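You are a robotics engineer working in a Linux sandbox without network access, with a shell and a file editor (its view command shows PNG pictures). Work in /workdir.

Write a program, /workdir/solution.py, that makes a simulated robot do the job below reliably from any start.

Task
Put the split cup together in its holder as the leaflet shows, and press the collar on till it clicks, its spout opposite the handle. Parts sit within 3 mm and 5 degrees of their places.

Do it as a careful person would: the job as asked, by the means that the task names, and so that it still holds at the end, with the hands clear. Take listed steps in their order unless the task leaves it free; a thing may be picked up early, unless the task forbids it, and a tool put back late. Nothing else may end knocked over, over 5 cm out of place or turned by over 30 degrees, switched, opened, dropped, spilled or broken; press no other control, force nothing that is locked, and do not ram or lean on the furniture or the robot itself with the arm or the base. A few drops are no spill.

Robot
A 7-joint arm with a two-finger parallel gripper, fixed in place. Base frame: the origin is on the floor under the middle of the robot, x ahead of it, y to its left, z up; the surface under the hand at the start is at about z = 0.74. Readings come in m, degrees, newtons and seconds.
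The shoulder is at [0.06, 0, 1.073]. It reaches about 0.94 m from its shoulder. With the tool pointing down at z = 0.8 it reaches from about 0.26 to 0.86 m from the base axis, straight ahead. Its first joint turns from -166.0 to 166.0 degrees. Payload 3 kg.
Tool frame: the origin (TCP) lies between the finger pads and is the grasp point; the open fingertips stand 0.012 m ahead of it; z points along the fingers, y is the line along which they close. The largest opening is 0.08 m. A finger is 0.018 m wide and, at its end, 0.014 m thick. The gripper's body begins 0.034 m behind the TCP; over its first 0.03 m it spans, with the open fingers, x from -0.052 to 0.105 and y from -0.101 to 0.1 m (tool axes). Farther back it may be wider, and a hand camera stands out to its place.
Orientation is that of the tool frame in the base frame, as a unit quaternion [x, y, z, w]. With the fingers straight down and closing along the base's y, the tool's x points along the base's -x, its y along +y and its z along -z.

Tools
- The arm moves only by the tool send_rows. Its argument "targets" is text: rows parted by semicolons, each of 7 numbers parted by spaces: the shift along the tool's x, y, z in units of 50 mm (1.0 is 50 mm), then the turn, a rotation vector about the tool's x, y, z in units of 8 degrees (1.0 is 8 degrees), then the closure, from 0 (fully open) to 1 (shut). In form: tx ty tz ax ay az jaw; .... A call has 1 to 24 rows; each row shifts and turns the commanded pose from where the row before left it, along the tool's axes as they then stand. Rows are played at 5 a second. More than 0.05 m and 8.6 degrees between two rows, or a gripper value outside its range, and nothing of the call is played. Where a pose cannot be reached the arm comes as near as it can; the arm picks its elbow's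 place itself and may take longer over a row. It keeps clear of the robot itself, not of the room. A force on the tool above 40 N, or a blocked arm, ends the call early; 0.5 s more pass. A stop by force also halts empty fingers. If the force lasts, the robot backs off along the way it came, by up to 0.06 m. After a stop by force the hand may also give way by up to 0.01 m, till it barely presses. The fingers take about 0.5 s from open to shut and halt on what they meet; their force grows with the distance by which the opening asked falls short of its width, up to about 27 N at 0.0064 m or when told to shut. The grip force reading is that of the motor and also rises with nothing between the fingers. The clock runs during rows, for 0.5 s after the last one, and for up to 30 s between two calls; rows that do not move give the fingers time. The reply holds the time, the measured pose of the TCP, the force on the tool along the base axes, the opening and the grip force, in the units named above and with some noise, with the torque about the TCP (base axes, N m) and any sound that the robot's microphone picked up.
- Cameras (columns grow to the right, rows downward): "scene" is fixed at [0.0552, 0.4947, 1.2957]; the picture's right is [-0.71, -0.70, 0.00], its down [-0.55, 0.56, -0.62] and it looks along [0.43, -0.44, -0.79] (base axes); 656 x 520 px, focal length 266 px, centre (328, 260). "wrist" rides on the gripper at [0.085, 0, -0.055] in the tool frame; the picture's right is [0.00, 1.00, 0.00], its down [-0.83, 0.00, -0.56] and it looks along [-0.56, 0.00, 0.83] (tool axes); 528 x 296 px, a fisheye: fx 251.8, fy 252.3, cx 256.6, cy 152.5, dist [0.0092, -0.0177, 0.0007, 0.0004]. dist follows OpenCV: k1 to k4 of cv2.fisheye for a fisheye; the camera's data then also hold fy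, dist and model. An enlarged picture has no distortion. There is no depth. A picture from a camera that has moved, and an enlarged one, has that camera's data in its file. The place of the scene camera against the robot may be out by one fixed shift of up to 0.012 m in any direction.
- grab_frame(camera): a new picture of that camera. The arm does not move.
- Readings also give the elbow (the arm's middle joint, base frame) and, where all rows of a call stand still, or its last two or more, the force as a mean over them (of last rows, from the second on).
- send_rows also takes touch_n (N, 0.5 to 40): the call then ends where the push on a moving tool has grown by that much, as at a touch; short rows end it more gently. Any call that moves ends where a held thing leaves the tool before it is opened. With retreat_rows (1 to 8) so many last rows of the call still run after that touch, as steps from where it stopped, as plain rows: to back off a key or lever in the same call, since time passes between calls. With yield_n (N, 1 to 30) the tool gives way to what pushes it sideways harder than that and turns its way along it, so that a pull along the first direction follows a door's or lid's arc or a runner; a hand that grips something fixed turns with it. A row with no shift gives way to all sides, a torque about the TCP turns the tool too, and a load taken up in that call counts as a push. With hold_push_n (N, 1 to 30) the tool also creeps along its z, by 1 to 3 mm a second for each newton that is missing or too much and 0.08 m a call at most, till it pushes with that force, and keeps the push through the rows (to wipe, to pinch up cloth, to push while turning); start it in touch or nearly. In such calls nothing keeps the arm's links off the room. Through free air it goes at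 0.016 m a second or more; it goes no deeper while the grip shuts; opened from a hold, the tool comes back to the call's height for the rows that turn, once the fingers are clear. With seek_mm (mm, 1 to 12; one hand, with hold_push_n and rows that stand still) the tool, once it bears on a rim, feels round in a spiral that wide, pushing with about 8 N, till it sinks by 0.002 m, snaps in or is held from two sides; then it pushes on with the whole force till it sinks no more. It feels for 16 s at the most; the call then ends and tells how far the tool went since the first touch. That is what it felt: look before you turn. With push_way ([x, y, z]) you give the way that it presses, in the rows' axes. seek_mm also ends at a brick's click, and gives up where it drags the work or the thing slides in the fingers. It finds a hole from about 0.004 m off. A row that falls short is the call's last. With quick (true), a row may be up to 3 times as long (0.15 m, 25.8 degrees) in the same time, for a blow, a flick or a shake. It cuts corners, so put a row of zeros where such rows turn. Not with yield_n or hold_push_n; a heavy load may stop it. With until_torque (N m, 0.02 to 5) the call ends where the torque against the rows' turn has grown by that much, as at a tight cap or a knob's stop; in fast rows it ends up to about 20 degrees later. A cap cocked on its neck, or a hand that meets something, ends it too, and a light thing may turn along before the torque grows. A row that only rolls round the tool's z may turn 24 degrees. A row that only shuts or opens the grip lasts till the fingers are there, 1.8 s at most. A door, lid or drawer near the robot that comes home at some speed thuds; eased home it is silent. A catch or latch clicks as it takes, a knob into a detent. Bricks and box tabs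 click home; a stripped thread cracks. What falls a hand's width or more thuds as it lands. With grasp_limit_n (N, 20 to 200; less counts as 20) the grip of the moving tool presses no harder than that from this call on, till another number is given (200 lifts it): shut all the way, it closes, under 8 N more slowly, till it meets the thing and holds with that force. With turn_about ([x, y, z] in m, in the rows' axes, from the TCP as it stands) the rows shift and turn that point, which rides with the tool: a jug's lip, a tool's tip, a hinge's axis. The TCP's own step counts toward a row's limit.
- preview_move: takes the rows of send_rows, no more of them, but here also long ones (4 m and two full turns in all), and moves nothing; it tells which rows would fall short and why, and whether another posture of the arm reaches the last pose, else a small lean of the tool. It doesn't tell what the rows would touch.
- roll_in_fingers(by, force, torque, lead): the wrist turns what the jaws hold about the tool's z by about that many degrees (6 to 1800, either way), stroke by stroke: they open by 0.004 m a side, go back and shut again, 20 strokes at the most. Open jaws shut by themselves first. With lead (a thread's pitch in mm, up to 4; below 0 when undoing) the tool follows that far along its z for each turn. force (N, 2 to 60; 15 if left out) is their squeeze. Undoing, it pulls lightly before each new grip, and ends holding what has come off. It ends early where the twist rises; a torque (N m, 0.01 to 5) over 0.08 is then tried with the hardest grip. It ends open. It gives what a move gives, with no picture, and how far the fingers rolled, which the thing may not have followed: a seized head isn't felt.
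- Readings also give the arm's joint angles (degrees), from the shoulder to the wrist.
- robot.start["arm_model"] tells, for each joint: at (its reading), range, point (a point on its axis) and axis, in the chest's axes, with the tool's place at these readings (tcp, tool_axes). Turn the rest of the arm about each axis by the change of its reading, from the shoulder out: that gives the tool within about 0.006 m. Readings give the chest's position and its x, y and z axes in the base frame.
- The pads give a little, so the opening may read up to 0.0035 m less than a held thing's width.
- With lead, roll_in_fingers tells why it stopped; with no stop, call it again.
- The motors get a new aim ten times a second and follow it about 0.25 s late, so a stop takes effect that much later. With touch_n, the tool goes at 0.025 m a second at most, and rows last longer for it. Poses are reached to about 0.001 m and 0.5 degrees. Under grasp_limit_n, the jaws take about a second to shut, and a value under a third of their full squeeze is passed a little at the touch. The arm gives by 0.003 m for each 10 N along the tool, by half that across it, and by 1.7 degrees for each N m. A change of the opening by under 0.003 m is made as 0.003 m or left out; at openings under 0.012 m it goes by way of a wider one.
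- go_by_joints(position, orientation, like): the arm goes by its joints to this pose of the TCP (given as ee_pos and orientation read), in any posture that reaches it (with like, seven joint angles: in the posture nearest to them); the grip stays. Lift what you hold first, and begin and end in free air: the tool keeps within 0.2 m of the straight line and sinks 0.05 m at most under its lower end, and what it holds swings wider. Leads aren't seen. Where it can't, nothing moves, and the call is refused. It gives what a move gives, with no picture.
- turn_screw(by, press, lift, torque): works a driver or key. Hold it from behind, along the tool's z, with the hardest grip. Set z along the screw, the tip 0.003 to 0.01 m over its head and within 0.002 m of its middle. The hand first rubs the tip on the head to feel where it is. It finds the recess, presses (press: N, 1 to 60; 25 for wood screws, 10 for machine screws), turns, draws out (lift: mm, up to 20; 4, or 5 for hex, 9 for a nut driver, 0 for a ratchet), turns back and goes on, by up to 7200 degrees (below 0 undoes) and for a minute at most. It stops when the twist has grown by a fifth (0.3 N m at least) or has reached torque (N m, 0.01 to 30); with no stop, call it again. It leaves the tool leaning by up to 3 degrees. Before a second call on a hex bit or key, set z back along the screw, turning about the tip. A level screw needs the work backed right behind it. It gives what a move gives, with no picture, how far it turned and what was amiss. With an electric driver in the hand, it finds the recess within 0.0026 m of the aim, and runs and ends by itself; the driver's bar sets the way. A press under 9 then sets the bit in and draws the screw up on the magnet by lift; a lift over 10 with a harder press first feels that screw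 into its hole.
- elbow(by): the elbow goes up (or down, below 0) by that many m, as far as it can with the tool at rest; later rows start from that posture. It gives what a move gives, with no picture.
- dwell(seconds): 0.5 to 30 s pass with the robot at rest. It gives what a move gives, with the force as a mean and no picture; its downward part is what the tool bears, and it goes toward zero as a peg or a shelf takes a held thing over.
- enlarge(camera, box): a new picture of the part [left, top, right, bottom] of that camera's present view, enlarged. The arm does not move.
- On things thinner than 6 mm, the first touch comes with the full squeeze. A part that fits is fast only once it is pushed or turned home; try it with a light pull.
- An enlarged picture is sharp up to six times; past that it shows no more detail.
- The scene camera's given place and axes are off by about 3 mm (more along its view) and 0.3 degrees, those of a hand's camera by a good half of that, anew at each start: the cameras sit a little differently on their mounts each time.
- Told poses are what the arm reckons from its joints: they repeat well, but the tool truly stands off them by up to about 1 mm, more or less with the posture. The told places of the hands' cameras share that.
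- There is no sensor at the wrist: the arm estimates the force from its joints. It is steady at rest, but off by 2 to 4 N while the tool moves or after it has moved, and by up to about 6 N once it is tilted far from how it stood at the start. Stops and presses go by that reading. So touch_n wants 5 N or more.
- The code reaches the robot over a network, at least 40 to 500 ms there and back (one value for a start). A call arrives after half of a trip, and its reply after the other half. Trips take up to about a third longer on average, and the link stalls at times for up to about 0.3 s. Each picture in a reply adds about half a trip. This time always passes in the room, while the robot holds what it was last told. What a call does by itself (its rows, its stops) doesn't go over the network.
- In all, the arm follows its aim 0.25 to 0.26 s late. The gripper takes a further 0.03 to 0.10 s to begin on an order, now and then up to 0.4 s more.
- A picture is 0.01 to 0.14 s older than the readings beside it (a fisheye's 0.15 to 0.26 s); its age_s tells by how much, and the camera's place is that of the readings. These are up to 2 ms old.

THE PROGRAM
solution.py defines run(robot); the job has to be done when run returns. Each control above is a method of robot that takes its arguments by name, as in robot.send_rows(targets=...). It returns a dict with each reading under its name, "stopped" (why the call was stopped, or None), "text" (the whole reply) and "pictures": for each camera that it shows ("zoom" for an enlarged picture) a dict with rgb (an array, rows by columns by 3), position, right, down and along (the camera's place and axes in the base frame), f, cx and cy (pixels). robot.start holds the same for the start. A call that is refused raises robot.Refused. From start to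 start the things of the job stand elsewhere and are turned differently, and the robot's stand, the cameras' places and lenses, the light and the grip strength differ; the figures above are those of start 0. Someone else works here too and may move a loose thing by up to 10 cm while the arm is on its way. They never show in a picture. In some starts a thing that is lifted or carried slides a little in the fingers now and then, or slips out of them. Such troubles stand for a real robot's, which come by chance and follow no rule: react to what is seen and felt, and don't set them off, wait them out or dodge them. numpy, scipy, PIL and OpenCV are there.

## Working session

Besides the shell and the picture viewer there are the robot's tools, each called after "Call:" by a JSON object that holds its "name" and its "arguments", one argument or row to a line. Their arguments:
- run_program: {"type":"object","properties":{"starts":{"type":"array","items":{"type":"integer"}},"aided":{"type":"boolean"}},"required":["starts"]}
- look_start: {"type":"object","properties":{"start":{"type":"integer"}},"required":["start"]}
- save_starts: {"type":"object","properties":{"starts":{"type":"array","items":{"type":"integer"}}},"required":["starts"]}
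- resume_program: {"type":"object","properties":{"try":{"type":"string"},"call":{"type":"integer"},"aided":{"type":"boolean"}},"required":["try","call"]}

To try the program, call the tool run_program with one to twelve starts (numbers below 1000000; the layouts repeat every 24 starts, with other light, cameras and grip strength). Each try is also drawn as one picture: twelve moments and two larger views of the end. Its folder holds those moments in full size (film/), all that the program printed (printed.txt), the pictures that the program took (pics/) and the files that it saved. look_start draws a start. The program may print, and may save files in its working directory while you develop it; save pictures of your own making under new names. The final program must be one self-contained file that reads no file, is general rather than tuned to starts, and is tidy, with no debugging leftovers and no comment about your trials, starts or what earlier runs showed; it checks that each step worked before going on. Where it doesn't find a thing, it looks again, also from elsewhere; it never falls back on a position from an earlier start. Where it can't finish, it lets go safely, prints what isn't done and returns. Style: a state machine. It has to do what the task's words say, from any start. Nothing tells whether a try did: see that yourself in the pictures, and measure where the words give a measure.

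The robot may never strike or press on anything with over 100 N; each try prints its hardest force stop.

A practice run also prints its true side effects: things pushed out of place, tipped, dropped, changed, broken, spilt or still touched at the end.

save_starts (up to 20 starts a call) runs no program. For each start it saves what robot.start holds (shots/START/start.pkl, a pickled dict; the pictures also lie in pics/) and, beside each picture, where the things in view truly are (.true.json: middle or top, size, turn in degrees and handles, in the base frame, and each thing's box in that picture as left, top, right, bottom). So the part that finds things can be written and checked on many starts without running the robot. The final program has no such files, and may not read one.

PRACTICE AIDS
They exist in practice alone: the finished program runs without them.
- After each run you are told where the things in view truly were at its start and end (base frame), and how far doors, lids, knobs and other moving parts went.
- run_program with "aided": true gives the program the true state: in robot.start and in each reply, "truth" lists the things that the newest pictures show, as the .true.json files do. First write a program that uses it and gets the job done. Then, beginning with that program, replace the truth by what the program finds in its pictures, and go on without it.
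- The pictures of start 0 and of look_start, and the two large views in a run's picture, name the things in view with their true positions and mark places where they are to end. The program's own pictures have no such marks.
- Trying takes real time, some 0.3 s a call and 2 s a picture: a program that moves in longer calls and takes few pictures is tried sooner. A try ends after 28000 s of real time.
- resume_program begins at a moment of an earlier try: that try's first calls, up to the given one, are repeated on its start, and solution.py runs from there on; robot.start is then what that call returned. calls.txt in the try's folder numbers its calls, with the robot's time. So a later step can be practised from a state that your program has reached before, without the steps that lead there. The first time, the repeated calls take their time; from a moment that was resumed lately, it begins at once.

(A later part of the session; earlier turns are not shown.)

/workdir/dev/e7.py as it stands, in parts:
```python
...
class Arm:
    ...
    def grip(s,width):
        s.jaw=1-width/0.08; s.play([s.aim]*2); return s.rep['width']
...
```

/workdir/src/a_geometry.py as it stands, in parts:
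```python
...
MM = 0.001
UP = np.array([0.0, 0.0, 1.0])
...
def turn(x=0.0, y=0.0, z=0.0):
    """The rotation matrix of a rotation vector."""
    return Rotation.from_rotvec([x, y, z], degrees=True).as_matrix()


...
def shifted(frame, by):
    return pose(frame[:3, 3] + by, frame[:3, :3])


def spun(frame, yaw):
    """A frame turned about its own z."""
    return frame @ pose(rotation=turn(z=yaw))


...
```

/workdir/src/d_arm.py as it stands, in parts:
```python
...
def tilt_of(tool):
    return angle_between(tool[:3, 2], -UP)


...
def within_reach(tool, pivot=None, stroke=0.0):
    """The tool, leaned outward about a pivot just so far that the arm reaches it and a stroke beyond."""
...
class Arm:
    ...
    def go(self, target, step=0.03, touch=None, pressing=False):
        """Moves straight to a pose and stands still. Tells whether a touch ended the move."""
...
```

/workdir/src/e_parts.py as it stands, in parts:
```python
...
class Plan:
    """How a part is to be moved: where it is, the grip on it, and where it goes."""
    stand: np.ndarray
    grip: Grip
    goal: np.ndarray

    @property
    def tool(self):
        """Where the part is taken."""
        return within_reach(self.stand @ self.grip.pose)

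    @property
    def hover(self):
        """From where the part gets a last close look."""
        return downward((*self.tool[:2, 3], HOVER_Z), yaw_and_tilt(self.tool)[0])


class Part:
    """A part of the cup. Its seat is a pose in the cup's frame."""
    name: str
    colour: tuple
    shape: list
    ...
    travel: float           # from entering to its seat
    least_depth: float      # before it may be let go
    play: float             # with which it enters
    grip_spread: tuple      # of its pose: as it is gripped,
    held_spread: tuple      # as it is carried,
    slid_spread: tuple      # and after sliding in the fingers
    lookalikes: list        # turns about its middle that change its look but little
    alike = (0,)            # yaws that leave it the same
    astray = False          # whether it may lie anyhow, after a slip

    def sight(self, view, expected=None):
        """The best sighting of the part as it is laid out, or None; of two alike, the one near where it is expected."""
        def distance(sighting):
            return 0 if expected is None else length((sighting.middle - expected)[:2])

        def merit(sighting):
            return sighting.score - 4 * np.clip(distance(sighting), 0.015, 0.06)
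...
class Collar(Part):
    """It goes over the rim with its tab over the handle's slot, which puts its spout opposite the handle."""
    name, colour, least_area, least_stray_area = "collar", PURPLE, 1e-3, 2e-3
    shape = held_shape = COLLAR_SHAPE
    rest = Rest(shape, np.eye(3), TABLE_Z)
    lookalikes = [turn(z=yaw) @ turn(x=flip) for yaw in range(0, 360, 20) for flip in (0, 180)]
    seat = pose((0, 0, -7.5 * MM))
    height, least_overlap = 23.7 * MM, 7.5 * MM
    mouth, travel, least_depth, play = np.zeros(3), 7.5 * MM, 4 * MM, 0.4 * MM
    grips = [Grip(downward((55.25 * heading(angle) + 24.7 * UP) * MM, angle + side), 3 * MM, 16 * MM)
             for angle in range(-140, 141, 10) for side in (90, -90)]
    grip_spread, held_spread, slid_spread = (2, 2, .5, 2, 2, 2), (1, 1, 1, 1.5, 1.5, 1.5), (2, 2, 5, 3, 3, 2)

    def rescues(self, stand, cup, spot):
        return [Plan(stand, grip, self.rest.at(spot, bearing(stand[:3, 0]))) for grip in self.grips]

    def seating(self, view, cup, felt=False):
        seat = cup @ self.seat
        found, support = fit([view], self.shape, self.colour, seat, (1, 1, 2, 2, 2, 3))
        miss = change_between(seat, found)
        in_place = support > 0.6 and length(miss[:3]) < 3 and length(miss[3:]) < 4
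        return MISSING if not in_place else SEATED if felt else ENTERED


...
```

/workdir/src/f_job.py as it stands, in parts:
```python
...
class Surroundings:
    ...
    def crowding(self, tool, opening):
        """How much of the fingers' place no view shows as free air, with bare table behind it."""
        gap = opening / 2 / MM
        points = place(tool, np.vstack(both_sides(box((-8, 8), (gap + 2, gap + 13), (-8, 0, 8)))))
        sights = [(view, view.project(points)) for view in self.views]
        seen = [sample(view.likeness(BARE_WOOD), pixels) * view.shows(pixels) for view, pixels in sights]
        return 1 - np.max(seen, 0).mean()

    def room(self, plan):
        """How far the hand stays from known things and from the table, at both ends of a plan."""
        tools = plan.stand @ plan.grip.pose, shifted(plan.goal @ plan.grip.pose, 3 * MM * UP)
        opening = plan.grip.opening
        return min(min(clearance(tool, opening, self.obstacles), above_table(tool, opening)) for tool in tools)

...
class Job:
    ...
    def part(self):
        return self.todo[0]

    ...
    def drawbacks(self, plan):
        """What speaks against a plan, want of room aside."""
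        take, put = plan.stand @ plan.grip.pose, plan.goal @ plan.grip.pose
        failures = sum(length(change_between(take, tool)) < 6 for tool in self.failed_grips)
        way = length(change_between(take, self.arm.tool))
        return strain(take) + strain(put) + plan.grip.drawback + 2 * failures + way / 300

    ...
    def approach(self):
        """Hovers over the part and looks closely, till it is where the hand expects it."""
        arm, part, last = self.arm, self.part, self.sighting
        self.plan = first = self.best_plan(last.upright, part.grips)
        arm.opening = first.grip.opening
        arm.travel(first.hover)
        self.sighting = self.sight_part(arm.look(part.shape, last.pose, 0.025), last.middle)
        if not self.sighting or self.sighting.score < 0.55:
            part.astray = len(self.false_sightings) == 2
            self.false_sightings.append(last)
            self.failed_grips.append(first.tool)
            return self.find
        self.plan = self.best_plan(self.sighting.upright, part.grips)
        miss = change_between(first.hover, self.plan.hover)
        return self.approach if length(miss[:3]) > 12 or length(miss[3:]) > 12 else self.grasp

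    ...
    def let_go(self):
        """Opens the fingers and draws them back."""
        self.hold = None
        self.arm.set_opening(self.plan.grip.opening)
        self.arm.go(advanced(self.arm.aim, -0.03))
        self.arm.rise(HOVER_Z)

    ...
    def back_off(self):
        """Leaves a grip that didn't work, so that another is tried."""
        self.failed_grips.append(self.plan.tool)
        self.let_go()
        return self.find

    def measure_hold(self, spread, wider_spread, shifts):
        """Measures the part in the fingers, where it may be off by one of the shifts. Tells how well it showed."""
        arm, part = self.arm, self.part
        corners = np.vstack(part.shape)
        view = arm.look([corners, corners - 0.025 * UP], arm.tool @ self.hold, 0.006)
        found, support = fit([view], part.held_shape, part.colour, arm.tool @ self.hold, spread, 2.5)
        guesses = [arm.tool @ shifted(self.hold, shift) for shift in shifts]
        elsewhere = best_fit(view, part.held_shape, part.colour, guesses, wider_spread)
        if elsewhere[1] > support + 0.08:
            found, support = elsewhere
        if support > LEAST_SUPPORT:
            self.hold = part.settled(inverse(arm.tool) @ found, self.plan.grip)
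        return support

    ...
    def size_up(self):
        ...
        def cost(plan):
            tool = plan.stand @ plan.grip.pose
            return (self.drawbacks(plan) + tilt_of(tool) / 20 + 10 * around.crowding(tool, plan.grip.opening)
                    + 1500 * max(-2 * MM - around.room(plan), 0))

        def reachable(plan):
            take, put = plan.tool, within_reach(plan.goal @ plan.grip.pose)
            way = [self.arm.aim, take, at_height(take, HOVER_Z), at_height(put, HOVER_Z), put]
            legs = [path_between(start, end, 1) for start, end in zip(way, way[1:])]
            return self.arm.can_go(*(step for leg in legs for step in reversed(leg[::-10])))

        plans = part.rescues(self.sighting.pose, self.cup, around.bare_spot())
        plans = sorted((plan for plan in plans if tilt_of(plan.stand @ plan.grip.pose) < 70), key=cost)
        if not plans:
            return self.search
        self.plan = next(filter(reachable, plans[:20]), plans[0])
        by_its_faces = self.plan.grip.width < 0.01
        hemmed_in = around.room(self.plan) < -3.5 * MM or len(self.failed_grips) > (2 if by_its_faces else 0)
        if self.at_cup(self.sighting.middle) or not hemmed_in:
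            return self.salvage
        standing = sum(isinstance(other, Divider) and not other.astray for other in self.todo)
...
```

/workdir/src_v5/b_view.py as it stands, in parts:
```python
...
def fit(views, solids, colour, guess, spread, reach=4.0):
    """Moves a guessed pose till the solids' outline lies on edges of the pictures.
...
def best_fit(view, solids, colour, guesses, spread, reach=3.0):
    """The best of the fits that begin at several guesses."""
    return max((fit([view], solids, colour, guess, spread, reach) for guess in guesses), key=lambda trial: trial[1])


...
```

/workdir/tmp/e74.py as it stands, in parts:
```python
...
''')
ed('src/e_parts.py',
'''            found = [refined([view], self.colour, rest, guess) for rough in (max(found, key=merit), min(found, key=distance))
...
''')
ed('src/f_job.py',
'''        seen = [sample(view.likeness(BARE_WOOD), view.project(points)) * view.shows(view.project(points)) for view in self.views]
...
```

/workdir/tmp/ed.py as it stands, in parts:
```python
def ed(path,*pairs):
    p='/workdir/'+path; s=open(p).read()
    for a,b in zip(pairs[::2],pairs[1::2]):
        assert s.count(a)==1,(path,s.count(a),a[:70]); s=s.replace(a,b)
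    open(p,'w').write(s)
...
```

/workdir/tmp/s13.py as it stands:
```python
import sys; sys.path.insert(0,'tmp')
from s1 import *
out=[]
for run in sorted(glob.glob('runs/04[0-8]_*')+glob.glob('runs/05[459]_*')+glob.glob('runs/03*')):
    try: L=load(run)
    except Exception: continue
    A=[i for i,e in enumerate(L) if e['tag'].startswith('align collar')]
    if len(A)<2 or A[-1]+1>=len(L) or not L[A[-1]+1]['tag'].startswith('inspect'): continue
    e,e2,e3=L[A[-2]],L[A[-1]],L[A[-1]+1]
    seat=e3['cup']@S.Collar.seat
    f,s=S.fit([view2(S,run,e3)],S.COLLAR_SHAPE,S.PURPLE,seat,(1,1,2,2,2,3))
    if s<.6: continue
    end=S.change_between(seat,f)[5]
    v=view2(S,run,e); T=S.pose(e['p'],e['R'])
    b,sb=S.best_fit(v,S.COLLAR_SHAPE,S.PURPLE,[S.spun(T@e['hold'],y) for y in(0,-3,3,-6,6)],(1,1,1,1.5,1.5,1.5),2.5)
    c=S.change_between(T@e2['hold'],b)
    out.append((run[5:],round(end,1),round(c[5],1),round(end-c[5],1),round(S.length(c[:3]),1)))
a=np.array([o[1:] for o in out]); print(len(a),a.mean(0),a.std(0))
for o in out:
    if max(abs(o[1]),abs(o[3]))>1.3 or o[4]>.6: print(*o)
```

```bash
cd /workdir; cat > tmp/e75.py <<'EOF'
from ed import *
ed('src/f_job.py',
'''        found, support = fit([view], part.held_shape, part.colour, arm.tool @ self.hold, spread, 2.5)
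        guesses = [arm.tool @ shifted(self.hold, shift) for shift in shifts]
        elsewhere = best_fit(view, part.held_shape, part.colour, guesses, wider_spread)
''','''        twisted = [arm.tool @ spun(self.hold, yaw) for yaw in part.twists]
        found, support = best_fit(view, part.held_shape, part.colour, twisted, spread, 2.5)
        slid = [arm.tool @ shifted(self.hold, shift) for shift in shifts]
        elsewhere = best_fit(view, part.held_shape, part.colour, slid, wider_spread)
''')
ed('src/e_parts.py',
'''    astray = False  ''','''    twists = (0,)           # yaws by which it may slide round in the fingers
    astray = False  ''',
'''    lookalikes = [turn(z=yaw) @ turn(x=flip) for yaw in range(0, 360, 20) for flip in (0, 180)]
''','''    lookalikes = [turn(z=yaw) @ turn(x=flip) for yaw in range(0, 360, 20) for flip in (0, 180)]
    twists = (0, -3, 3, -6, 6, -9, 9)
''')
EOF
cd tmp && python3 e75.py; cd ..; sed -i 's/for y in(0,-3,3,-6,6)/for y in(0,-3,3,-6,6,-9,9)/' tmp/s13.py; dev/build.sh; timeout 560 python3 tmp/s13.py 2>&1 | grep -v mismatch
```

```text
1688 solution.py
91 [-0.05 -0.07  0.02  0.07] [0.55 0.42 0.42 0.46]
037_start137 0.5 -0.8 1.3 4.4
054_start15 -2.5 -2.3 -0.1 0.0
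059_start161 -3.1 -3.1 -0.0 0.1
```

Call:
{"name": "run_program", "arguments": {
  "starts": [169,170,171,172,173,174,175,176,177,178,179,180]
}}

```text
start 169: the program ran to its end; ended at 415 s after 260 calls; force stops 0; side effects: none; picture: runs/060_start169/film.png
truly, at the start (base frame, m): short divider middle [0.018, 0.774, 0.775], turned -9.0 degrees; medium divider middle [0.003, 0.679, 0.775], turned -9.0 degrees; long divider middle [0.023, 0.805, 0.775], turned -9.0 degrees; medium divider middle [0.013, 0.742, 0.775], turned -9.0 degrees; short divider middle [0.008, 0.711, 0.775], turned -9.0 degrees; slide-in handle middle [0.329, 0.603, 0.756], turned 172.0 degrees; spout collar middle [0.383, 0.771, 0.752], turned -176.0 degrees; pouring strainer middle [-0.195, 0.627, 0.757], turned 0.0 degrees
truly, at the end (base frame, m): short divider middle [0.206, 0.753, 0.779], turned 0.0 degrees; medium divider middle [0.205, 0.804, 0.779], turned 0.0 degrees; long divider middle [0.205, 0.787, 0.779], turned 0.0 degrees; medium divider middle [0.206, 0.77, 0.779], turned 0.0 degrees; short divider middle [0.205, 0.821, 0.779], turned 0.0 degrees; slide-in handle middle [0.282, 0.788, 0.782], turned 0.0 degrees; spout collar middle [0.201, 0.787, 0.812], turned -1.0 degrees; split cup body middle [0.209, 0.787, 0.777], turned 0.0 degrees; split cup leaflet middle [0.215, 1.03, 0.873], turned 15.0 degrees; slotted block middle [0.013, 0.741, 0.751], turned -9.0 degrees
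Done: the dividers and the handle are in their seats, and the collar has clicked. END t415 calls 260

start 170: the program ran to its end; ended at 296 s after 195 calls; force stops 0; side effects: none; picture: runs/060_start170/film.png
truly, at the start (base frame, m): short divider middle [0.521, 0.583, 0.775], turned -17.0 degrees; medium divider middle [0.492, 0.491, 0.775], turned -17.0 degrees; long divider middle [0.53, 0.613, 0.775], turned -17.0 degrees; medium divider middle [0.511, 0.552, 0.775], turned -17.0 degrees; short divider middle [0.501, 0.522, 0.775], turned -17.0 degrees; slide-in handle middle [0.617, 0.281, 0.756], turned 173.0 degrees; spout collar middle [0.788, 0.326, 0.752], turned -160.0 degrees; slotted block middle [0.511, 0.552, 0.751], turned -17.0 degrees; pouring strainer middle [0.27, 0.617, 0.757], turned -45.0 degrees
truly, at the end (base frame, m): short divider middle [0.69, 0.472, 0.779], turned 135.0 degrees; medium divider middle [0.679, 0.459, 0.779], turned 135.0 degrees; long divider middle [0.666, 0.447, 0.779], turned 135.0 degrees; medium divider middle [0.654, 0.436, 0.779], turned 135.0 degrees; short divider middle [0.642, 0.423, 0.779], turned 135.0 degrees; slide-in handle middle [0.721, 0.393, 0.782], turned -45.0 degrees; spout collar middle [0.663, 0.45, 0.812], turned -45.0 degrees; split cup body middle [0.669, 0.444, 0.777], turned -45.0 degrees; slotted block middle [0.511, 0.553, 0.751], turned -18.0 degrees; split cup leaflet middle [0.851, 0.645, 0.873], turned -62.0 degrees
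Done: the dividers and the handle are in their seats, and the collar has clicked. END t296 calls 195

start 171: the program ran to its end; ended at 321 s after 206 calls; force stops 0; side effects: none; picture: runs/060_start171/film.png
truly, at the start (base frame, m): short divider middle [0.44, 0.585, 0.775], turned -22.0 degrees; medium divider middle [0.403, 0.497, 0.775], turned -22.0 degrees; long divider middle [0.452, 0.615, 0.775], turned -22.0 degrees; medium divider middle [0.428, 0.556, 0.775], turned -22.0 degrees; short divider middle [0.415, 0.526, 0.775], turned -22.0 degrees; slide-in handle middle [0.516, 0.192, 0.756], turned -122.0 degrees; spout collar middle [0.707, 0.307, 0.752], turned -117.0 degrees; split cup body middle [0.563, 0.409, 0.777], turned -45.0 degrees; slotted block middle [0.428, 0.556, 0.751], turned -22.0 degrees
truly, at the end (base frame, m): short divider middle [0.585, 0.434, 0.779], turned 134.0 degrees; medium divider middle [0.573, 0.423, 0.779], turned 134.0 degrees; long divider middle [0.56, 0.412, 0.779], turned 134.0 degrees; medium divider middle [0.548, 0.4, 0.779], turned 134.0 degrees; short divider middle [0.536, 0.388, 0.779], turned 134.0 degrees; slide-in handle middle [0.614, 0.357, 0.782], turned -46.0 degrees; spout collar middle [0.558, 0.415, 0.812], turned -45.0 degrees; split cup body middle [0.563, 0.409, 0.777], turned -46.0 degrees; split cup leaflet middle [0.713, 0.599, 0.873], turned -41.0 degrees; slotted block middle [0.427, 0.555, 0.751], turned -22.0 degrees
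Done: the dividers and the handle are in their seats, and the collar has clicked. END t321 calls 206

start 172: the program ran to its end; ended at 370 s after 234 calls; force stops 0; side effects: none; picture: runs/060_start172/film.png
truly, at the start (base frame, m): short divider middle [0.025, 0.758, 0.775], turned 1.0 degrees; medium divider middle [0.026, 0.662, 0.775], turned 1.0 degrees; long divider middle [0.024, 0.79, 0.775], turned 1.0 degrees; medium divider middle [0.025, 0.726, 0.775], turned 1.0 degrees; short divider middle [0.025, 0.694, 0.775], turned 1.0 degrees; slide-in handle middle [0.106, 0.517, 0.756], turned -70.0 degrees; spout collar middle [0.227, 0.536, 0.752], turned -2.0 degrees; split cup body middle [0.209, 0.687, 0.777], turned 0.0 degrees
truly, at the end (base frame, m): short divider middle [0.205, 0.721, 0.779], turned -179.0 degrees; medium divider middle [0.203, 0.704, 0.779], turned -179.0 degrees; long divider middle [0.204, 0.688, 0.779], turned -179.0 degrees; medium divider middle [0.205, 0.67, 0.779], turned -179.0 degrees; short divider middle [0.206, 0.653, 0.779], turned -179.0 degrees; slide-in handle middle [0.281, 0.688, 0.782], turned 1.0 degrees; spout collar middle [0.201, 0.687, 0.812], turned 2.0 degrees; split cup body middle [0.209, 0.687, 0.777], turned 1.0 degrees; slotted block middle [0.025, 0.726, 0.751], turned 1.0 degrees; split cup leaflet middle [0.19, 0.96, 0.873], turned 8.0 degrees
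Done: the dividers and the handle are in their seats, and the collar has clicked. END t370 calls 234

start 173: the program ran to its end; ended at 316 s after 201 calls; force stops 0; side effects: none; picture: runs/060_start173/film.png
truly, at the start (base frame, m): short divider middle [0.003, 0.524, 0.775], turned 0.0 degrees; medium divider middle [0.003, 0.428, 0.775], turned 0.0 degrees; long divider middle [0.003, 0.556, 0.775], turned 0.0 degrees; medium divider middle [0.003, 0.492, 0.775], turned 0.0 degrees; short divider middle [0.003, 0.46, 0.775], turned 0.0 degrees; slide-in handle middle [0.198, 0.479, 0.756], turned 177.0 degrees; spout collar middle [0.359, 0.595, 0.752], turned 44.0 degrees; pouring strainer middle [-0.245, 0.427, 0.757], turned 0.0 degrees; drip tray middle [-0.245, 0.602, 0.747], turned 0.0 degrees; slotted block middle [0.003, 0.492, 0.751], turned 0.0 degrees; small white canvas middle [-0.465, 0.497, 0.748], turned 0.0 degrees
truly, at the end (base frame, m): short divider middle [0.155, 0.622, 0.779], turned 180.0 degrees; medium divider middle [0.155, 0.605, 0.779], turned 0.0 degrees; long divider middle [0.155, 0.587, 0.779], turned -1.0 degrees; medium divider middle [0.155, 0.571, 0.779], turned 0.0 degrees; short divider middle [0.154, 0.554, 0.779], turned 0.0 degrees; slide-in handle middle [0.231, 0.587, 0.782], turned -1.0 degrees; spout collar middle [0.151, 0.588, 0.812], turned 0.0 degrees; split cup body middle [0.159, 0.588, 0.777], turned -1.0 degrees; slotted block middle [0.003, 0.493, 0.751], turned -1.0 degrees; split cup leaflet middle [0.158, 0.872, 0.873], turned -9.0 degrees
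Done: the dividers and the handle are in their seats, and the collar has clicked. END t316 calls 201

start 174: the program ran to its end; ended at 558 s after 305 calls; force stops 0; side effects: none; picture: runs/060_start174/film.png
truly, at the start (base frame, m): short divider middle [0.499, 0.544, 0.775], turned -38.0 degrees; medium divider middle [0.439, 0.469, 0.775], turned -38.0 degrees; long divider middle [0.519, 0.569, 0.775], turned -38.0 degrees; medium divider middle [0.479, 0.519, 0.775], turned -38.0 degrees; short divider middle [0.459, 0.494, 0.775], turned -38.0 degrees; slide-in handle middle [0.738, 0.199, 0.756], turned -117.0 degrees; spout collar middle [0.801, 0.319, 0.752], turned -158.0 degrees; pouring strainer middle [0.27, 0.617, 0.757], turned -45.0 degrees
truly, at the end (base frame, m): short divider middle [0.642, 0.422, 0.779], turned 136.0 degrees; medium divider middle [0.678, 0.459, 0.779], turned 135.0 degrees; long divider middle [0.666, 0.447, 0.779], turned 135.0 degrees; medium divider middle [0.654, 0.435, 0.779], turned 135.0 degrees; short divider middle [0.69, 0.471, 0.779], turned 135.0 degrees; slide-in handle middle [0.721, 0.394, 0.782], turned -45.0 degrees; spout collar middle [0.663, 0.45, 0.812], turned -44.0 degrees; split cup body middle [0.669, 0.444, 0.777], turned -45.0 degrees; slotted block middle [0.479, 0.519, 0.751], turned -38.0 degrees; split cup leaflet middle [0.867, 0.635, 0.873], turned -45.0 degrees
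Done: the dividers and the handle are in their seats, and the collar has clicked. END t558 calls 305

start 175: the program ran to its end; ended at 346 s after 228 calls; force stops 0; side effects: none; picture: runs/060_start175/film.png
truly, at the start (base frame, m): short divider middle [0.466, 0.462, 0.775], turned -80.0 degrees; medium divider middle [0.372, 0.445, 0.775], turned -80.0 degrees; long divider middle [0.498, 0.468, 0.775], turned -80.0 degrees; medium divider middle [0.435, 0.457, 0.775], turned -80.0 degrees; short divider middle [0.403, 0.451, 0.775], turned -80.0 degrees; slide-in handle middle [0.419, 0.151, 0.756], turned -106.0 degrees; spout collar middle [0.586, 0.122, 0.752], turned 61.0 degrees; split cup body middle [0.528, 0.302, 0.777], turned -45.0 degrees; slotted block middle [0.435, 0.457, 0.751], turned -80.0 degrees; split cup leaflet middle [0.713, 0.512, 0.873], turned -54.0 degrees; pouring strainer middle [0.129, 0.475, 0.757], turned -45.0 degrees
truly, at the end (base frame, m): short divider middle [0.549, 0.33, 0.779], turned -44.0 degrees; medium divider middle [0.537, 0.318, 0.779], turned -45.0 degrees; long divider middle [0.525, 0.306, 0.779], turned -45.0 degrees; medium divider middle [0.514, 0.293, 0.779], turned -44.0 degrees; short divider middle [0.501, 0.281, 0.779], turned -44.0 degrees; slide-in handle middle [0.58, 0.252, 0.782], turned -45.0 degrees; spout collar middle [0.522, 0.308, 0.812], turned -44.0 degrees; split cup body middle [0.528, 0.303, 0.777], turned -45.0 degrees; slotted block middle [0.434, 0.457, 0.751], turned -79.0 degrees; split cup leaflet middle [0.713, 0.512, 0.873], turned -54.0 degrees
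Done: the dividers and the handle are in their seats, and the collar has clicked. END t346 calls 228

start 176: the program ran to its end; ended at 465 s after 263 calls; force stops 0; side effects: none; picture: runs/060_start176/film.png
truly, at the start (base frame, m): short divider middle [-0.009, 0.803, 0.775], turned -4.0 degrees; medium divider middle [-0.017, 0.707, 0.775], turned -4.0 degrees; long divider middle [-0.007, 0.835, 0.775], turned -4.0 degrees; medium divider middle [-0.012, 0.771, 0.775], turned -4.0 degrees; short divider middle [-0.014, 0.739, 0.775], turned -4.0 degrees; slide-in handle middle [0.35, 0.597, 0.756], turned -129.0 degrees; spout collar middle [0.34, 0.723, 0.752], turned -3.0 degrees; pouring strainer middle [-0.245, 0.577, 0.757], turned 0.0 degrees
truly, at the end (base frame, m): short divider middle [0.155, 0.771, 0.779], turned 1.0 degrees; medium divider middle [0.155, 0.754, 0.779], turned 1.0 degrees; long divider middle [0.155, 0.738, 0.779], turned 1.0 degrees; medium divider middle [0.155, 0.721, 0.779], turned 1.0 degrees; short divider middle [0.155, 0.704, 0.779], turned 0.0 degrees; slide-in handle middle [0.232, 0.739, 0.782], turned 1.0 degrees; spout collar middle [0.151, 0.738, 0.812], turned 0.0 degrees; split cup body middle [0.159, 0.738, 0.777], turned 1.0 degrees; slotted block middle [-0.012, 0.774, 0.751], turned -4.0 degrees; split cup leaflet middle [0.13, 1.007, 0.873], turned 1.0 degrees
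Done: the dividers and the handle are in their seats, and the collar has clicked. END t465 calls 263

start 177: the program ran to its end; ended at 372 s after 202 calls; force stops 0; side effects: none; picture: runs/060_start177/film.png
truly, at the start (base frame, m): short divider middle [0.549, 0.559, 0.775], turned -80.0 degrees; medium divider middle [0.454, 0.542, 0.775], turned -80.0 degrees; long divider middle [0.58, 0.564, 0.775], turned -80.0 degrees; medium divider middle [0.517, 0.553, 0.775], turned -80.0 degrees; short divider middle [0.486, 0.548, 0.775], turned -80.0 degrees; slide-in handle middle [0.495, 0.366, 0.756], turned 91.0 degrees; spout collar middle [0.663, 0.202, 0.752], turned -26.0 degrees
truly, at the end (base frame, m): short divider middle [0.656, 0.435, 0.779], turned -46.0 degrees; medium divider middle [0.643, 0.424, 0.779], turned -45.0 degrees; long divider middle [0.631, 0.412, 0.779], turned -45.0 degrees; medium divider middle [0.619, 0.4, 0.779], turned -45.0 degrees; short divider middle [0.606, 0.388, 0.779], turned -45.0 degrees; slide-in handle middle [0.685, 0.357, 0.782], turned -45.0 degrees; spout collar middle [0.628, 0.415, 0.812], turned -46.0 degrees; split cup body middle [0.634, 0.409, 0.777], turned -45.0 degrees; slotted block middle [0.517, 0.553, 0.751], turned -80.0 degrees; split cup leaflet middle [0.83, 0.575, 0.873], turned -35.0 degrees
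Done: the dividers and the handle are in their seats, and the collar has clicked. END t371 calls 202

start 178: the program ran to its end; ended at 330 s after 204 calls; force stops 0; side effects: none; picture: runs/060_start178/film.png
truly, at the start (base frame, m): short divider middle [0.092, 0.677, 0.775], turned 3.0 degrees; medium divider middle [0.096, 0.581, 0.775], turned 3.0 degrees; long divider middle [0.09, 0.708, 0.775], turned 3.0 degrees; medium divider middle [0.093, 0.645, 0.775], turned 3.0 degrees; short divider middle [0.095, 0.613, 0.775], turned 3.0 degrees; slide-in handle middle [0.405, 0.606, 0.756], turned -99.0 degrees; spout collar middle [0.437, 0.707, 0.752], turned 180.0 degrees; split cup body middle [0.259, 0.737, 0.777], turned 0.0 degrees; slotted block middle [0.093, 0.645, 0.751], turned 3.0 degrees
truly, at the end (base frame, m): short divider middle [0.255, 0.772, 0.779], turned -180.0 degrees; medium divider middle [0.255, 0.754, 0.779], turned 180.0 degrees; long divider middle [0.255, 0.737, 0.779], turned -180.0 degrees; medium divider middle [0.255, 0.721, 0.779], turned -180.0 degrees; short divider middle [0.256, 0.704, 0.779], turned -180.0 degrees; slide-in handle middle [0.332, 0.738, 0.782], turned 0.0 degrees; spout collar middle [0.251, 0.737, 0.812], turned 0.0 degrees; split cup body middle [0.259, 0.737, 0.777], turned 0.0 degrees; split cup leaflet middle [0.226, 0.955, 0.873], turned 12.0 degrees; slotted block middle [0.093, 0.645, 0.751], turned 3.0 degrees
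Done: the dividers and the handle are in their seats, and the collar has clicked. END t330 calls 204

start 179: the program ran to its end; ended at 437 s after 232 calls; force stops 0; side effects: none; picture: runs/060_start179/film.png
truly, at the start (base frame, m): short divider middle [0.345, 0.526, 0.775], turned -10.0 degrees; medium divider middle [0.329, 0.431, 0.775], turned -10.0 degrees; long divider middle [0.35, 0.557, 0.775], turned -10.0 degrees; medium divider middle [0.34, 0.494, 0.775], turned -10.0 degrees; short divider middle [0.335, 0.463, 0.775], turned -10.0 degrees; slide-in handle middle [0.571, 0.271, 0.756], turned -83.0 degrees; spout collar middle [0.688, 0.353, 0.752], turned 135.0 degrees; split cup body middle [0.528, 0.444, 0.777], turned -45.0 degrees
truly, at the end (base frame, m): short divider middle [0.501, 0.424, 0.779], turned 134.0 degrees; medium divider middle [0.537, 0.459, 0.779], turned 134.0 degrees; long divider middle [0.524, 0.447, 0.779], turned 135.0 degrees; medium divider middle [0.513, 0.435, 0.779], turned 134.0 degrees; short divider middle [0.548, 0.472, 0.779], turned 135.0 degrees; slide-in handle middle [0.579, 0.393, 0.782], turned -46.0 degrees; spout collar middle [0.522, 0.45, 0.812], turned -45.0 degrees; split cup body middle [0.528, 0.444, 0.777], turned -46.0 degrees; slotted block middle [0.34, 0.494, 0.751], turned -10.0 degrees; split cup leaflet middle [0.75, 0.63, 0.873], turned -55.0 degrees
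Done: the dividers and the handle are in their seats, and the collar has clicked. END t437 calls 232

start 180: the program ran to its end; ended at 324 s after 193 calls; force stops 0; side effects: none; picture: runs/060_start180/film.png
truly, at the start (base frame, m): short divider middle [0.118, 0.65, 0.775], turned 2.0 degrees; medium divider middle [0.121, 0.554, 0.775], turned 2.0 degrees; long divider middle [0.117, 0.682, 0.775], turned 2.0 degrees; medium divider middle [0.119, 0.618, 0.775], turned 2.0 degrees; short divider middle [0.12, 0.586, 0.775], turned 2.0 degrees; slide-in handle middle [0.285, 0.488, 0.756], turned 20.0 degrees; spout collar middle [0.442, 0.605, 0.752], turned -4.0 degrees; split cup body middle [0.259, 0.637, 0.777], turned 0.0 degrees; slotted block middle [0.119, 0.618, 0.751], turned 2.0 degrees
truly, at the end (base frame, m): short divider middle [0.255, 0.604, 0.779], turned -179.0 degrees; medium divider middle [0.254, 0.655, 0.779], turned -180.0 degrees; long divider middle [0.254, 0.638, 0.779], turned -180.0 degrees; medium divider middle [0.255, 0.621, 0.779], turned 180.0 degrees; short divider middle [0.255, 0.672, 0.779], turned 180.0 degrees; slide-in handle middle [0.332, 0.638, 0.782], turned 0.0 degrees; spout collar middle [0.251, 0.638, 0.812], turned 0.0 degrees; split cup body middle [0.259, 0.638, 0.777], turned 0.0 degrees; slotted block middle [0.119, 0.618, 0.751], turned 2.0 degrees; split cup leaflet middle [0.224, 0.909, 0.873], turned 13.0 degrees
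Done: the dividers and the handle are in their seats, and the collar has clicked. END t324 calls 193
```

```bash
cd /workdir; python3 dev/sum.py 060 | cut -c1-420; rm -rf src_v5; cp -r src src_v5
```

```text
169 OK t415  han:faglAI.H. col:faglAI.f?ZVS?aglAI.P. | col/salvage#206 touch [0.1, 0.1, -4.9] [-0.3, 1.1, 0.9]
170 OK t296  | lon/lift#23 slid -13.3
171 OK t321  han:faglAIAI. | han/insert#145 jam [-0.1, 0.4, -0.4] | col/align#183 slid -4.0
172 OK t370  lon:sG.fagbfagbfaglAI. col:fagbfaglAI.P. | lon/grasp#19 touch [-0.4, 0.5, -17.9] [-1.1, -0.1, -1.5] | lon/grasp#29 touch [-0.2, -2.8, -9.9] [-1.5, 1.4, 0.3] | sho/lift#141 slid -9.9 | col/lift#208 slid -2.8
173 OK t316 
174 OK t558  med:faglAI.faglAR.f?Zf?ZD?ZVbf?ZD?ZVSCUlAI. | med/align#76 STOP stopped in row 16: the held thing left the tool; the commanded po | med/salvage#165 touch [0.7, 0.4, -25.2] [0.8, -0.3, 1.4] | med/salvage#197 touch [-0.3, 1.1, -5.5] [0.3, -1.6, 1.0]
175 OK t346  han:faglAIAI. col:faglR.f?aglAI.P. | sho/pinch#91 sup 0.51 | han/insert#145 jam [-0.5, -0.4, 0.7] | col/lift#184 STOP stopped in row 4: the held thing left the tool; the commanded pos | col/align#206 slid -6.4
176 OK t465  lon:sG.fagbfagbfagbfagbfagbfagbfaglAI. | lon/grasp#27 OFF [-0.1, -0.0, -3.6, -0.4, 0.3, -0.2] [88.7, 79.1, 16.2, 35.7, -18.6 | lon/back_off#29 OFF [0.4, 0.9, 4.7, 0.5, -0.0, -0.0] [86.6, 70.7, 16.6, 48.2, -19.4, 5 | lon/grasp#37 OFF [0.7, -0.6, -3.4, -0.3, -0.2, -0.2] [88.2, 78.5, 16.7, 37.0, -18.7 | lon/back_off#39 OFF [-0.5, 0.9, 3.7, 0.3, 0.1, 0.2] [86.2, 70.5, 17.0, 48.6, -19.4, 51 | lon/grasp#47 OFF
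177 OK t371 
178 OK t330  | han/lift#143 sup 0.39
179 OK t437  han:fagbfaglAI. col:faglBf?aglAI.P. | col/lift#181 slid -3.5
180 OK t324 
```

```bash
cd /workdir; sed -n '1,/^lift long/p' runs/060_start176/out.txt | grep -v "^find\|^back_off\|sight t. n.. \[-1[0-9]" | cut -c1-170 | sed -n 7,60p; echo; sed -n '1,/^lift long/p' runs/060_start172/out.txt | grep "grip\|touch\|OFF\|^grasp"| cut -c1-170; for r in runs/0[2-6]*_start*; do n=${r##*start}; [ $((n%24)) = 8 -o $((n%24)) = 4 ] && [ -f $r/out.txt ] && echo -n "${r##*/}($((n%24))):$(grep -c '^grasp long' $r/out.txt) "; done
```

```text
   cup [154.3, 737.8] 0.17 mount [-2.2, 1.0, 0.8]
   sight t0 n90 [-7.0, 832.0, 783.0] 174.0 0.6
approach long divider #25 t46
   sight t0 n90 [-8.0, 835.0, 776.0] -4.0 0.65
   grip [0.0, 0.0, 40.0] 180.0 lean 12.0
grasp long divider #27 t51
   OFF [-0.1, -0.0, -3.6, -0.4, 0.3, -0.2] [88.7, 79.1, 16.2, 35.7, -18.6, 55.2, -76.4]
   OFF [0.4, 0.9, 4.7, 0.5, -0.0, -0.0] [86.6, 70.7, 16.6, 48.2, -19.4, 51.1, -74.6]
   sight t0 n90 [-8.0, 830.0, 783.0] 174.0 0.66
approach long divider #35 t66
   sight t0 n90 [-8.0, 834.0, 775.0] 176.0 0.68
   grip [0.0, 0.0, 40.0] 180.0 lean 11.7
grasp long divider #37 t71
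   OFF [0.7, -0.6, -3.4, -0.3, -0.2, -0.2] [88.2, 78.5, 16.7, 37.0, -18.7, 54.7, -76.2]
   OFF [-0.5, 0.9, 3.7, 0.3, 0.1, 0.2] [86.2, 70.5, 17.0, 48.6, -19.4, 51.1, -74.4]
   sight t1 n91 [-8.0, 830.0, 783.0] 174.0 0.63
approach long divider #45 t87
   sight t0 n90 [-8.0, 834.0, 775.0] 176.0 0.68
   grip [0.0, 0.0, 40.0] 180.0 lean 11.5
grasp long divider #47 t92
   OFF [0.2, -0.3, -3.2, -0.4, 0.1, -0.2] [88.3, 78.8, 16.9, 36.3, -19.3, 55.3, -76.1]
   OFF [-0.1, 0.1, 3.3, 0.4, 0.0, 0.2] [86.3, 70.9, 17.3, 47.6, -19.9, 52.2, -74.3]
   sight t1 n91 [-8.0, 829.0, 783.0] 173.0 0.64
approach long divider #55 t108
   sight t0 n90 [-8.0, 833.0, 775.0] 176.0 0.68
   grip [0.0, 0.0, 40.0] 180.0 lean 11.2
grasp long divider #57 t112
   touch [0.4, -0.4, -3.5] [-0.6, 0.5, 0.5]
   sight t1 n91 [-8.0, 829.0, 783.0] 174.0 0.64
approach long divider #65 t128
   sight t0 n90 [-8.0, 833.0, 775.0] 176.0 0.66
   grip [0.0, 0.0, 40.0] 180.0 lean 11.2
grasp long divider #67 t132
   touch [0.3, -0.4, -3.3] [-0.2, 0.4, 1.4]
   sight t0 n90 [-8.0, 828.0, 783.0] 173.0 0.65
approach long divider #75 t148
   sight t0 n90 [-8.0, 833.0, 775.0] 176.0 0.67
   grip [0.0, 0.0, 40.0] 180.0 lean 11.2
grasp long divider #77 t153
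   OFF [-0.2, -0.8, -3.3, -0.0, -0.0, 0.1] [87.3, 78.8, 19.6, 36.8, -22.3, 55.4, -75.0]
   OFF [-0.0, 1.1, 3.9, -0.0, -0.0, 0.0] [85.1, 71.3, 20.0, 47.6, -22.8, 52.7, -73.3]
   sight t1 n91 [-7.0, 825.0, 783.0] 173.0 0.58
approach long divider #85 t169
   sight t3 n87 [-8.0, 831.0, 776.0] -4.0 0.74
   grip [0.0, 0.0, 40.0] 180.0 lean 10.8
grasp long divider #87 t173
pinch long divider #89 t180
   hold [0.9, 0.0, -1.6, 0.0, -1.8, -0.0] w 0.0025 sup 0.61 ov 28.4
lift long divider #91 t181

   grip [0.0, 0.0, 40.0] 180.0 lean 0.0
grasp long divider #19 t29
   touch [-0.4, 0.5, -17.9] [-1.1, -0.1, -1.5]
   grip [0.0, 0.0, 40.0] 180.0 lean 0.0
grasp long divider #29 t46
   touch [-0.2, -2.8, -9.9] [-1.5, 1.4, 0.3]
   grip [0.0, 0.0, 48.0] 180.0 lean 0.0
grasp long divider #39 t64
023_start32(8):1 025_start100(4):2 025_start104(8):1 036_start124(4):3 036_start128(8):1 038_start124(4):3 040_start4(4):12 041_start4(4):4 042_start4(4):2 042_start8(8):3 044_start4(4):2 044_start8(8):2 048_start148(4):1 048_start152(8):3 060_start172(4):3 060_start176(8):7 
```

```bash
cd /workdir; grep -n "plan.stand @ plan.grip.pose\|plan.goal @ plan.grip.pose\|failed_grips.append" src/*.py; cat > tmp/e76.py <<'EOF'
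from ed import *
ed('src/e_parts.py',
'''    @property
    def tool(self):
        """Where the part is taken."""
        return within_reach(self.stand @ self.grip.pose)
''','''    @property
    def take(self):
        """The tool's pose as it takes the part."""
        return self.stand @ self.grip.pose

    @property
    def put(self):
        """The tool's pose as it lets go."""
        return self.goal @ self.grip.pose

    @property
    def tool(self):
        """The pose for taking the part, leaned where the arm needs that."""
        return within_reach(self.take)
''')
ed('src/f_job.py',
'''        tools = plan.stand @ plan.grip.pose, shifted(plan.goal @ plan.grip.pose, 3 * MM * UP)
        opening = plan.grip.opening
''','''        tools, opening = (plan.take, shifted(plan.put, 3 * MM * UP)), plan.grip.opening
''',
'''        take, put = plan.stand @ plan.grip.pose, plan.goal @ plan.grip.pose
''','''        take, put = plan.take, plan.put
''',
'''self.failed_grips.append(first.tool)''','''self.failed_grips.append(first.take)''',
'''        self.failed_grips.append(self.plan.tool)
        self.let_go()''','''        self.failed_grips.append(self.plan.take)
        self.let_go()''',
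'''            self.failed_grips.append(self.plan.tool)
            return self.put_back''','''            self.failed_grips.append(self.plan.take)
            return self.put_back''',
'''            tool = plan.stand @ plan.grip.pose
            return (self.drawbacks(plan) + tilt_of(tool) / 20 + 10 * around.crowding(tool, plan.grip.opening)
''','''            return (self.drawbacks(plan) + tilt_of(plan.take) / 20 + 10 * around.crowding(plan.take, plan.grip.opening)
''',
'''within_reach(plan.goal @ plan.grip.pose)''','''within_reach(plan.put)''',
'''tilt_of(plan.stand @ plan.grip.pose) < 70''','''tilt_of(plan.take) < 70''')
EOF
cd tmp && python3 e76.py; cd ..; awk 'length>120 {print FILENAME":"FNR": "$0}' src/*.py; dev/build.sh
```

```text
src/f_job.py:57:        tools = plan.stand @ plan.grip.pose, shifted(plan.goal @ plan.grip.pose, 3 * MM * UP)
src/f_job.py:279:        take, put = plan.stand @ plan.grip.pose, plan.goal @ plan.grip.pose
src/f_job.py:304:            self.failed_grips.append(first.tool)
src/f_job.py:346:        self.failed_grips.append(self.plan.tool)
src/f_job.py:467:            tool = plan.stand @ plan.grip.pose
src/f_job.py:472:            take, put = plan.tool, within_reach(plan.goal @ plan.grip.pose)
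src/f_job.py:478:        plans = sorted((plan for plan in plans if tilt_of(plan.stand @ plan.grip.pose) < 70), key=cost)
src/f_job.py:643:            self.failed_grips.append(self.plan.tool)
1696 solution.py
```

Call:
{"name": "run_program", "arguments": {
  "starts": [176,320,316,313]
}}

```text
start 176: the program ran to its end; ended at 384 s after 220 calls; force stops 0; side effects: none; picture: runs/061_start176/film.png
truly, at the start (base frame, m): short divider middle [-0.009, 0.803, 0.775], turned -4.0 degrees; medium divider middle [-0.017, 0.707, 0.775], turned -4.0 degrees; long divider middle [-0.007, 0.835, 0.775], turned -4.0 degrees; medium divider middle [-0.012, 0.771, 0.775], turned -4.0 degrees; short divider middle [-0.014, 0.739, 0.775], turned -4.0 degrees; slide-in handle middle [0.35, 0.597, 0.756], turned -129.0 degrees; spout collar middle [0.34, 0.723, 0.752], turned -3.0 degrees; pouring strainer middle [-0.245, 0.577, 0.757], turned 0.0 degrees
truly, at the end (base frame, m): short divider middle [0.156, 0.704, 0.779], turned 2.0 degrees; medium divider middle [0.153, 0.755, 0.779], turned 2.0 degrees; long divider middle [0.155, 0.738, 0.779], turned 2.0 degrees; medium divider middle [0.156, 0.721, 0.779], turned 2.0 degrees; short divider middle [0.154, 0.772, 0.779], turned 2.0 degrees; slide-in handle middle [0.231, 0.74, 0.782], turned 2.0 degrees; spout collar middle [0.151, 0.738, 0.812], turned 1.0 degrees; split cup body middle [0.159, 0.738, 0.777], turned 2.0 degrees; slotted block middle [-0.012, 0.779, 0.751], turned -4.0 degrees; split cup leaflet middle [0.13, 1.007, 0.873], turned 1.0 degrees
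Done: the dividers and the handle are in their seats, and the collar has clicked. END t384 calls 220

start 320: the program ran to its end; ended at 1089 s after 529 calls; force stops 1, the hardest at 40 N; side effects: none; picture: runs/061_start320/film.png
truly, at the start (base frame, m): short divider middle [-0.009, 0.803, 0.775], turned -4.0 degrees; medium divider middle [-0.017, 0.707, 0.775], turned -4.0 degrees; long divider middle [-0.007, 0.835, 0.775], turned -4.0 degrees; medium divider middle [-0.012, 0.771, 0.775], turned -4.0 degrees; short divider middle [-0.014, 0.739, 0.775], turned -4.0 degrees; slide-in handle middle [0.35, 0.597, 0.756], turned -129.0 degrees; spout collar middle [0.34, 0.723, 0.752], turned -3.0 degrees
truly, at the end (base frame, m): short divider middle [0.155, 0.771, 0.779], turned 1.0 degrees; medium divider middle [0.155, 0.754, 0.779], turned 1.0 degrees; long divider middle [0.155, 0.737, 0.779], turned 1.0 degrees; medium divider middle [0.155, 0.72, 0.779], turned 1.0 degrees; short divider middle [0.156, 0.703, 0.779], turned 1.0 degrees; slide-in handle middle [0.244, 0.582, 0.763], turned 159.0 degrees; spout collar middle [0.34, 0.724, 0.752], turned -3.0 degrees; split cup body middle [0.159, 0.737, 0.777], turned 1.0 degrees; slotted block middle [-0.011, 0.781, 0.751], turned -4.0 degrees
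Not done: handle, collar END t1089 calls 529

start 316: the program ran to its end; ended at 344 s after 209 calls; force stops 0; side effects: none; picture: runs/061_start316/film.png
truly, at the start (base frame, m): short divider middle [0.024, 0.758, 0.775], turned 1.0 degrees; medium divider middle [0.026, 0.662, 0.775], turned 1.0 degrees; long divider middle [0.024, 0.79, 0.775], turned 1.0 degrees; medium divider middle [0.025, 0.726, 0.775], turned 1.0 degrees; short divider middle [0.025, 0.694, 0.775], turned 1.0 degrees; slide-in handle middle [0.106, 0.517, 0.756], turned -70.0 degrees; spout collar middle [0.226, 0.536, 0.752], turned -2.0 degrees; split cup body middle [0.209, 0.687, 0.777], turned 0.0 degrees
truly, at the end (base frame, m): short divider middle [0.204, 0.721, 0.779], turned -180.0 degrees; medium divider middle [0.205, 0.704, 0.779], turned -179.0 degrees; long divider middle [0.204, 0.688, 0.779], turned 0.0 degrees; medium divider middle [0.205, 0.67, 0.779], turned -180.0 degrees; short divider middle [0.205, 0.653, 0.779], turned -180.0 degrees; slide-in handle middle [0.281, 0.689, 0.782], turned 0.0 degrees; spout collar middle [0.201, 0.688, 0.812], turned 0.0 degrees; split cup body middle [0.209, 0.688, 0.777], turned 0.0 degrees; slotted block middle [0.025, 0.727, 0.751], turned 1.0 degrees; split cup leaflet middle [0.189, 0.962, 0.873], turned 8.0 degrees
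Done: the dividers and the handle are in their seats, and the collar has clicked. END t344 calls 209

start 313: the program ran to its end; ended at 326 s after 201 calls; force stops 0; side effects: none; picture: runs/061_start313/film.png
truly, at the start (base frame, m): short divider middle [0.018, 0.774, 0.775], turned -9.0 degrees; medium divider middle [0.003, 0.679, 0.775], turned -9.0 degrees; long divider middle [0.023, 0.805, 0.775], turned -9.0 degrees; medium divider middle [0.013, 0.742, 0.775], turned -9.0 degrees; short divider middle [0.008, 0.711, 0.775], turned -9.0 degrees; slide-in handle middle [0.328, 0.603, 0.756], turned 172.0 degrees; spout collar middle [0.383, 0.771, 0.752], turned -176.0 degrees; slotted block middle [0.013, 0.742, 0.751], turned -9.0 degrees; pouring strainer middle [-0.195, 0.627, 0.757], turned 0.0 degrees; split cup body middle [0.209, 0.787, 0.777], turned 0.0 degrees
truly, at the end (base frame, m): short divider middle [0.206, 0.754, 0.779], turned 2.0 degrees; medium divider middle [0.205, 0.804, 0.779], turned 2.0 degrees; long divider middle [0.205, 0.788, 0.779], turned 2.0 degrees; medium divider middle [0.206, 0.771, 0.779], turned 2.0 degrees; short divider middle [0.204, 0.822, 0.779], turned 2.0 degrees; slide-in handle middle [0.282, 0.79, 0.782], turned 2.0 degrees; spout collar middle [0.201, 0.787, 0.812], turned 2.0 degrees; split cup body middle [0.209, 0.788, 0.777], turned 2.0 degrees; split cup leaflet middle [0.215, 1.03, 0.873], turned 15.0 degrees; slotted block middle [0.013, 0.744, 0.751], turned -8.0 degrees
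Done: the dividers and the handle are in their seats, and the collar has clicked. END t326 calls 201
```

```bash
cd /workdir; python3 dev/sum.py 061 | cut -c1-300; sed -n '/^find handle/,$p' runs/061_start320/out.txt | sed 's/Q \[[^]]*\]//' | tr '\n' ' ' | sed 's/ handle #/#/g; s/\.0\b//g; s/  */ /g; s/ search#/\nsearch#/g' | cut -c1-420 | head -14
```

```text
176 OK t384  lon:sG.fagbfaagbfaglAI. | lon/grasp#27 OFF [0.0, -0.6, -3.5, -0.5, 0.0, -0.2] [88.5, 79.4, 16.7, 35.2, -18.8, | lon/back_off#29 OFF [-0.2, 1.4, 3.3, 0.6, 0.0, 0.4] [86.3, 70.4, 16.9, 48.6, -19.6, 51
313 OK t326  han:faglAI.H. | han/lift#138 slid -13.6 | col/align#175 slid -3.6
316 OK t344  lon:sG.fagbfaglAI. | lon/grasp#19 touch [-0.2, 0.7, -12.3] [-0.8, -0.8, -0.8]
320 FAIL Not done: handle, collar t1089 lon:sG.fagbfagbfaglAI. han:faglAR.f?ZVbf?ZD?ZVS?ZVS?ZVS?ZVS?ZVS?ZVS?ZVS?ZVS?ZVS?ZVS?ZVS?ZVS?ZVSR.f?ZVSX | lon/grasp#20 OFF [-0.1, -0.0, -4.6, -0.5, 0.2, -0.2] [88.5, 78.5, 16.0, 36.8, -18.3 | lon/back_off#22 OFF [0.4, 0.6, 5.4, 0.6, -0.1, 0.0] [86.5, 70.5, 16.
find#157 t247 sight t0 n90 [349, 599, 756] -129 0.84 approach#159 t252 sight t0 n90 [351, 597, 756] -129 0.97 grip [1, 0, 20] 180 lean 0 grasp#161 t256 pinch#163 t263 hold [-0, -0, 0.6, -0, 0, 0] w 0.0133 sup 0.83 ov 24.6 lift#165 t264 hold [-0, 0.3, 0.7, -0.2, 0.1, 0.2] w 0.0133 sup 0.92 ov 24.7 align#168 t268 HEARD thud [1.8, -2.2, 0.1] STOP stopped in row 6: the held thing left the tool; the commanded pose is now 
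search#172 t274 sight t92 n138 [393, 685, 761] -85 0.93 size_up#180 t293 plan [15, -6, 16] w 0.0317 tilt 19 goal [259, 574, 748] salvage#181 t293 touch [-1, -0.3, -22.9] [2.2, -0.5, 1.9] back_off#185 t310 find#188 t314
search#188 t314 sight t88 n42 [393, 686, 760] -84 0.63 size_up#197 t332 plan [15, 6, 16] w 0.0317 tilt 19 goal [231, 590, 748] drag#198 t332 touch [-0.6, -0.6, -35.5] [0.2, -0.5, 1.4]
search#203 t350 sight t90 n90 [397, 665, 764] -58 0.91 size_up#212 t369 plan [11, 0, 16] w 0.0317 tilt 0 goal [255, 570, 763] salvage#213 t369 touch [-0.2, 0.3, -5.2] [1, -1.9, 1.1] set_down#219 t389 touch [-0.3, -0.9, -4.4] [1.3, -1.8, 2]
search#226 t405 sight t90 n90 [245, 583, 763] 145 0.94 size_up#235 t425 plan [11, 0, 16] w 0.0317 tilt 0 goal [240, 567, 763] salvage#236 t425 touch [-0.1, -0.1, -5.2] [2, -2.3, 0.7] set_down#242 t444
search#249 t459 sight t90 n90 [246, 582, 762] -142 0.86 size_up#258 t477 plan [11, 0, 16] w 0.0317 tilt 0 goal [242, 598, 763] salvage#259 t477 touch [-0.6, 0.5, -6] [-0.6, -3.2, 2.3] set_down#265 t496
search#272 t513 sight t90 n90 [245, 583, 762] 121 0.95 size_up#281 t530 plan [11, 0, 16] w 0.0317 tilt 0 goal [257, 592, 763] salvage#282 t530 touch [-1, -0.1, -6.2] [1.7, -1.6, -0.3] set_down#288 t549
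search#295 t564 sight t90 n90 [246, 583, 762] 57 0.97 size_up#304 t580 plan [7, 0, 22] w 0.0136 tilt 0 goal [251, 597, 763] salvage#305 t580 touch [-0.7, -0.2, -2.4] [0.4, -1.8, 1.8] set_down#311 t600 touch [0.4, -0.4, -12.7] [1.1, -0.7, 1.8]
search#318 t614 sight t90 n90 [244, 582, 762] -25 0.91 size_up#328 t634 plan [11, 0, 16] w 0.0317 tilt 0 goal [230, 588, 763] salvage#329 t634 touch [-0.4, 0.2, -5.8] [2.1, -2.9, 1.9] set_down#335 t653
search#342 t669 sight t90 n90 [245, 583, 763] 131 0.86 size_up#352 t690 plan [7, 0, 22] w 0.0136 tilt 0 goal [251, 597, 763] salvage#353 t690 touch [-0.2, -0, -2.3] [0.3, -1.8, 0.7] set_down#359 t708
search#366 t724 sight t90 n90 [245, 582, 762] -26 0.88 size_up#375 t740 plan [11, 0, 16] w 0.0317 tilt 0 goal [230, 587, 763] salvage#376 t740 touch [0.6, 0.2, -5.8] [0.5, -3.5, 0.3] set_down#382 t759 touch [0.6, -0.1, -18.8] [1.5, -1.3, 2.3]
search#389 t774 sight t90 n90 [244, 584, 763] 155 0.92 size_up#399 t795 plan [7, 0, 22] w 0.0136 tilt 0 goal [251, 597, 763] salvage#400 t795 set_down#405 t812
search#412 t828 sight t90 n90 [245, 582, 763] -40 0.92 size_up#421 t844 plan [11, 0, 16] w 0.0317 tilt 0 goal [230, 588, 763] salvage#422 t844 touch [1.3, -1.1, -5.8] [1.6, -1.8, 1.6] set_down#428 t863 touch [0.8, 0.2, -6.8] [1.1, -2.6, 2.1]
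search#435 t879 sight t90 n90 [245, 583, 763] 42 0.9 size_up#445 t900 plan [7, 0, 22] w 0.0136 tilt 0 goal [251, 597, 763] salvage#446 t900 touch [0.7, -0.7, -2.3] [0.9, -2.8, 2.4] set_down#452 t918
```

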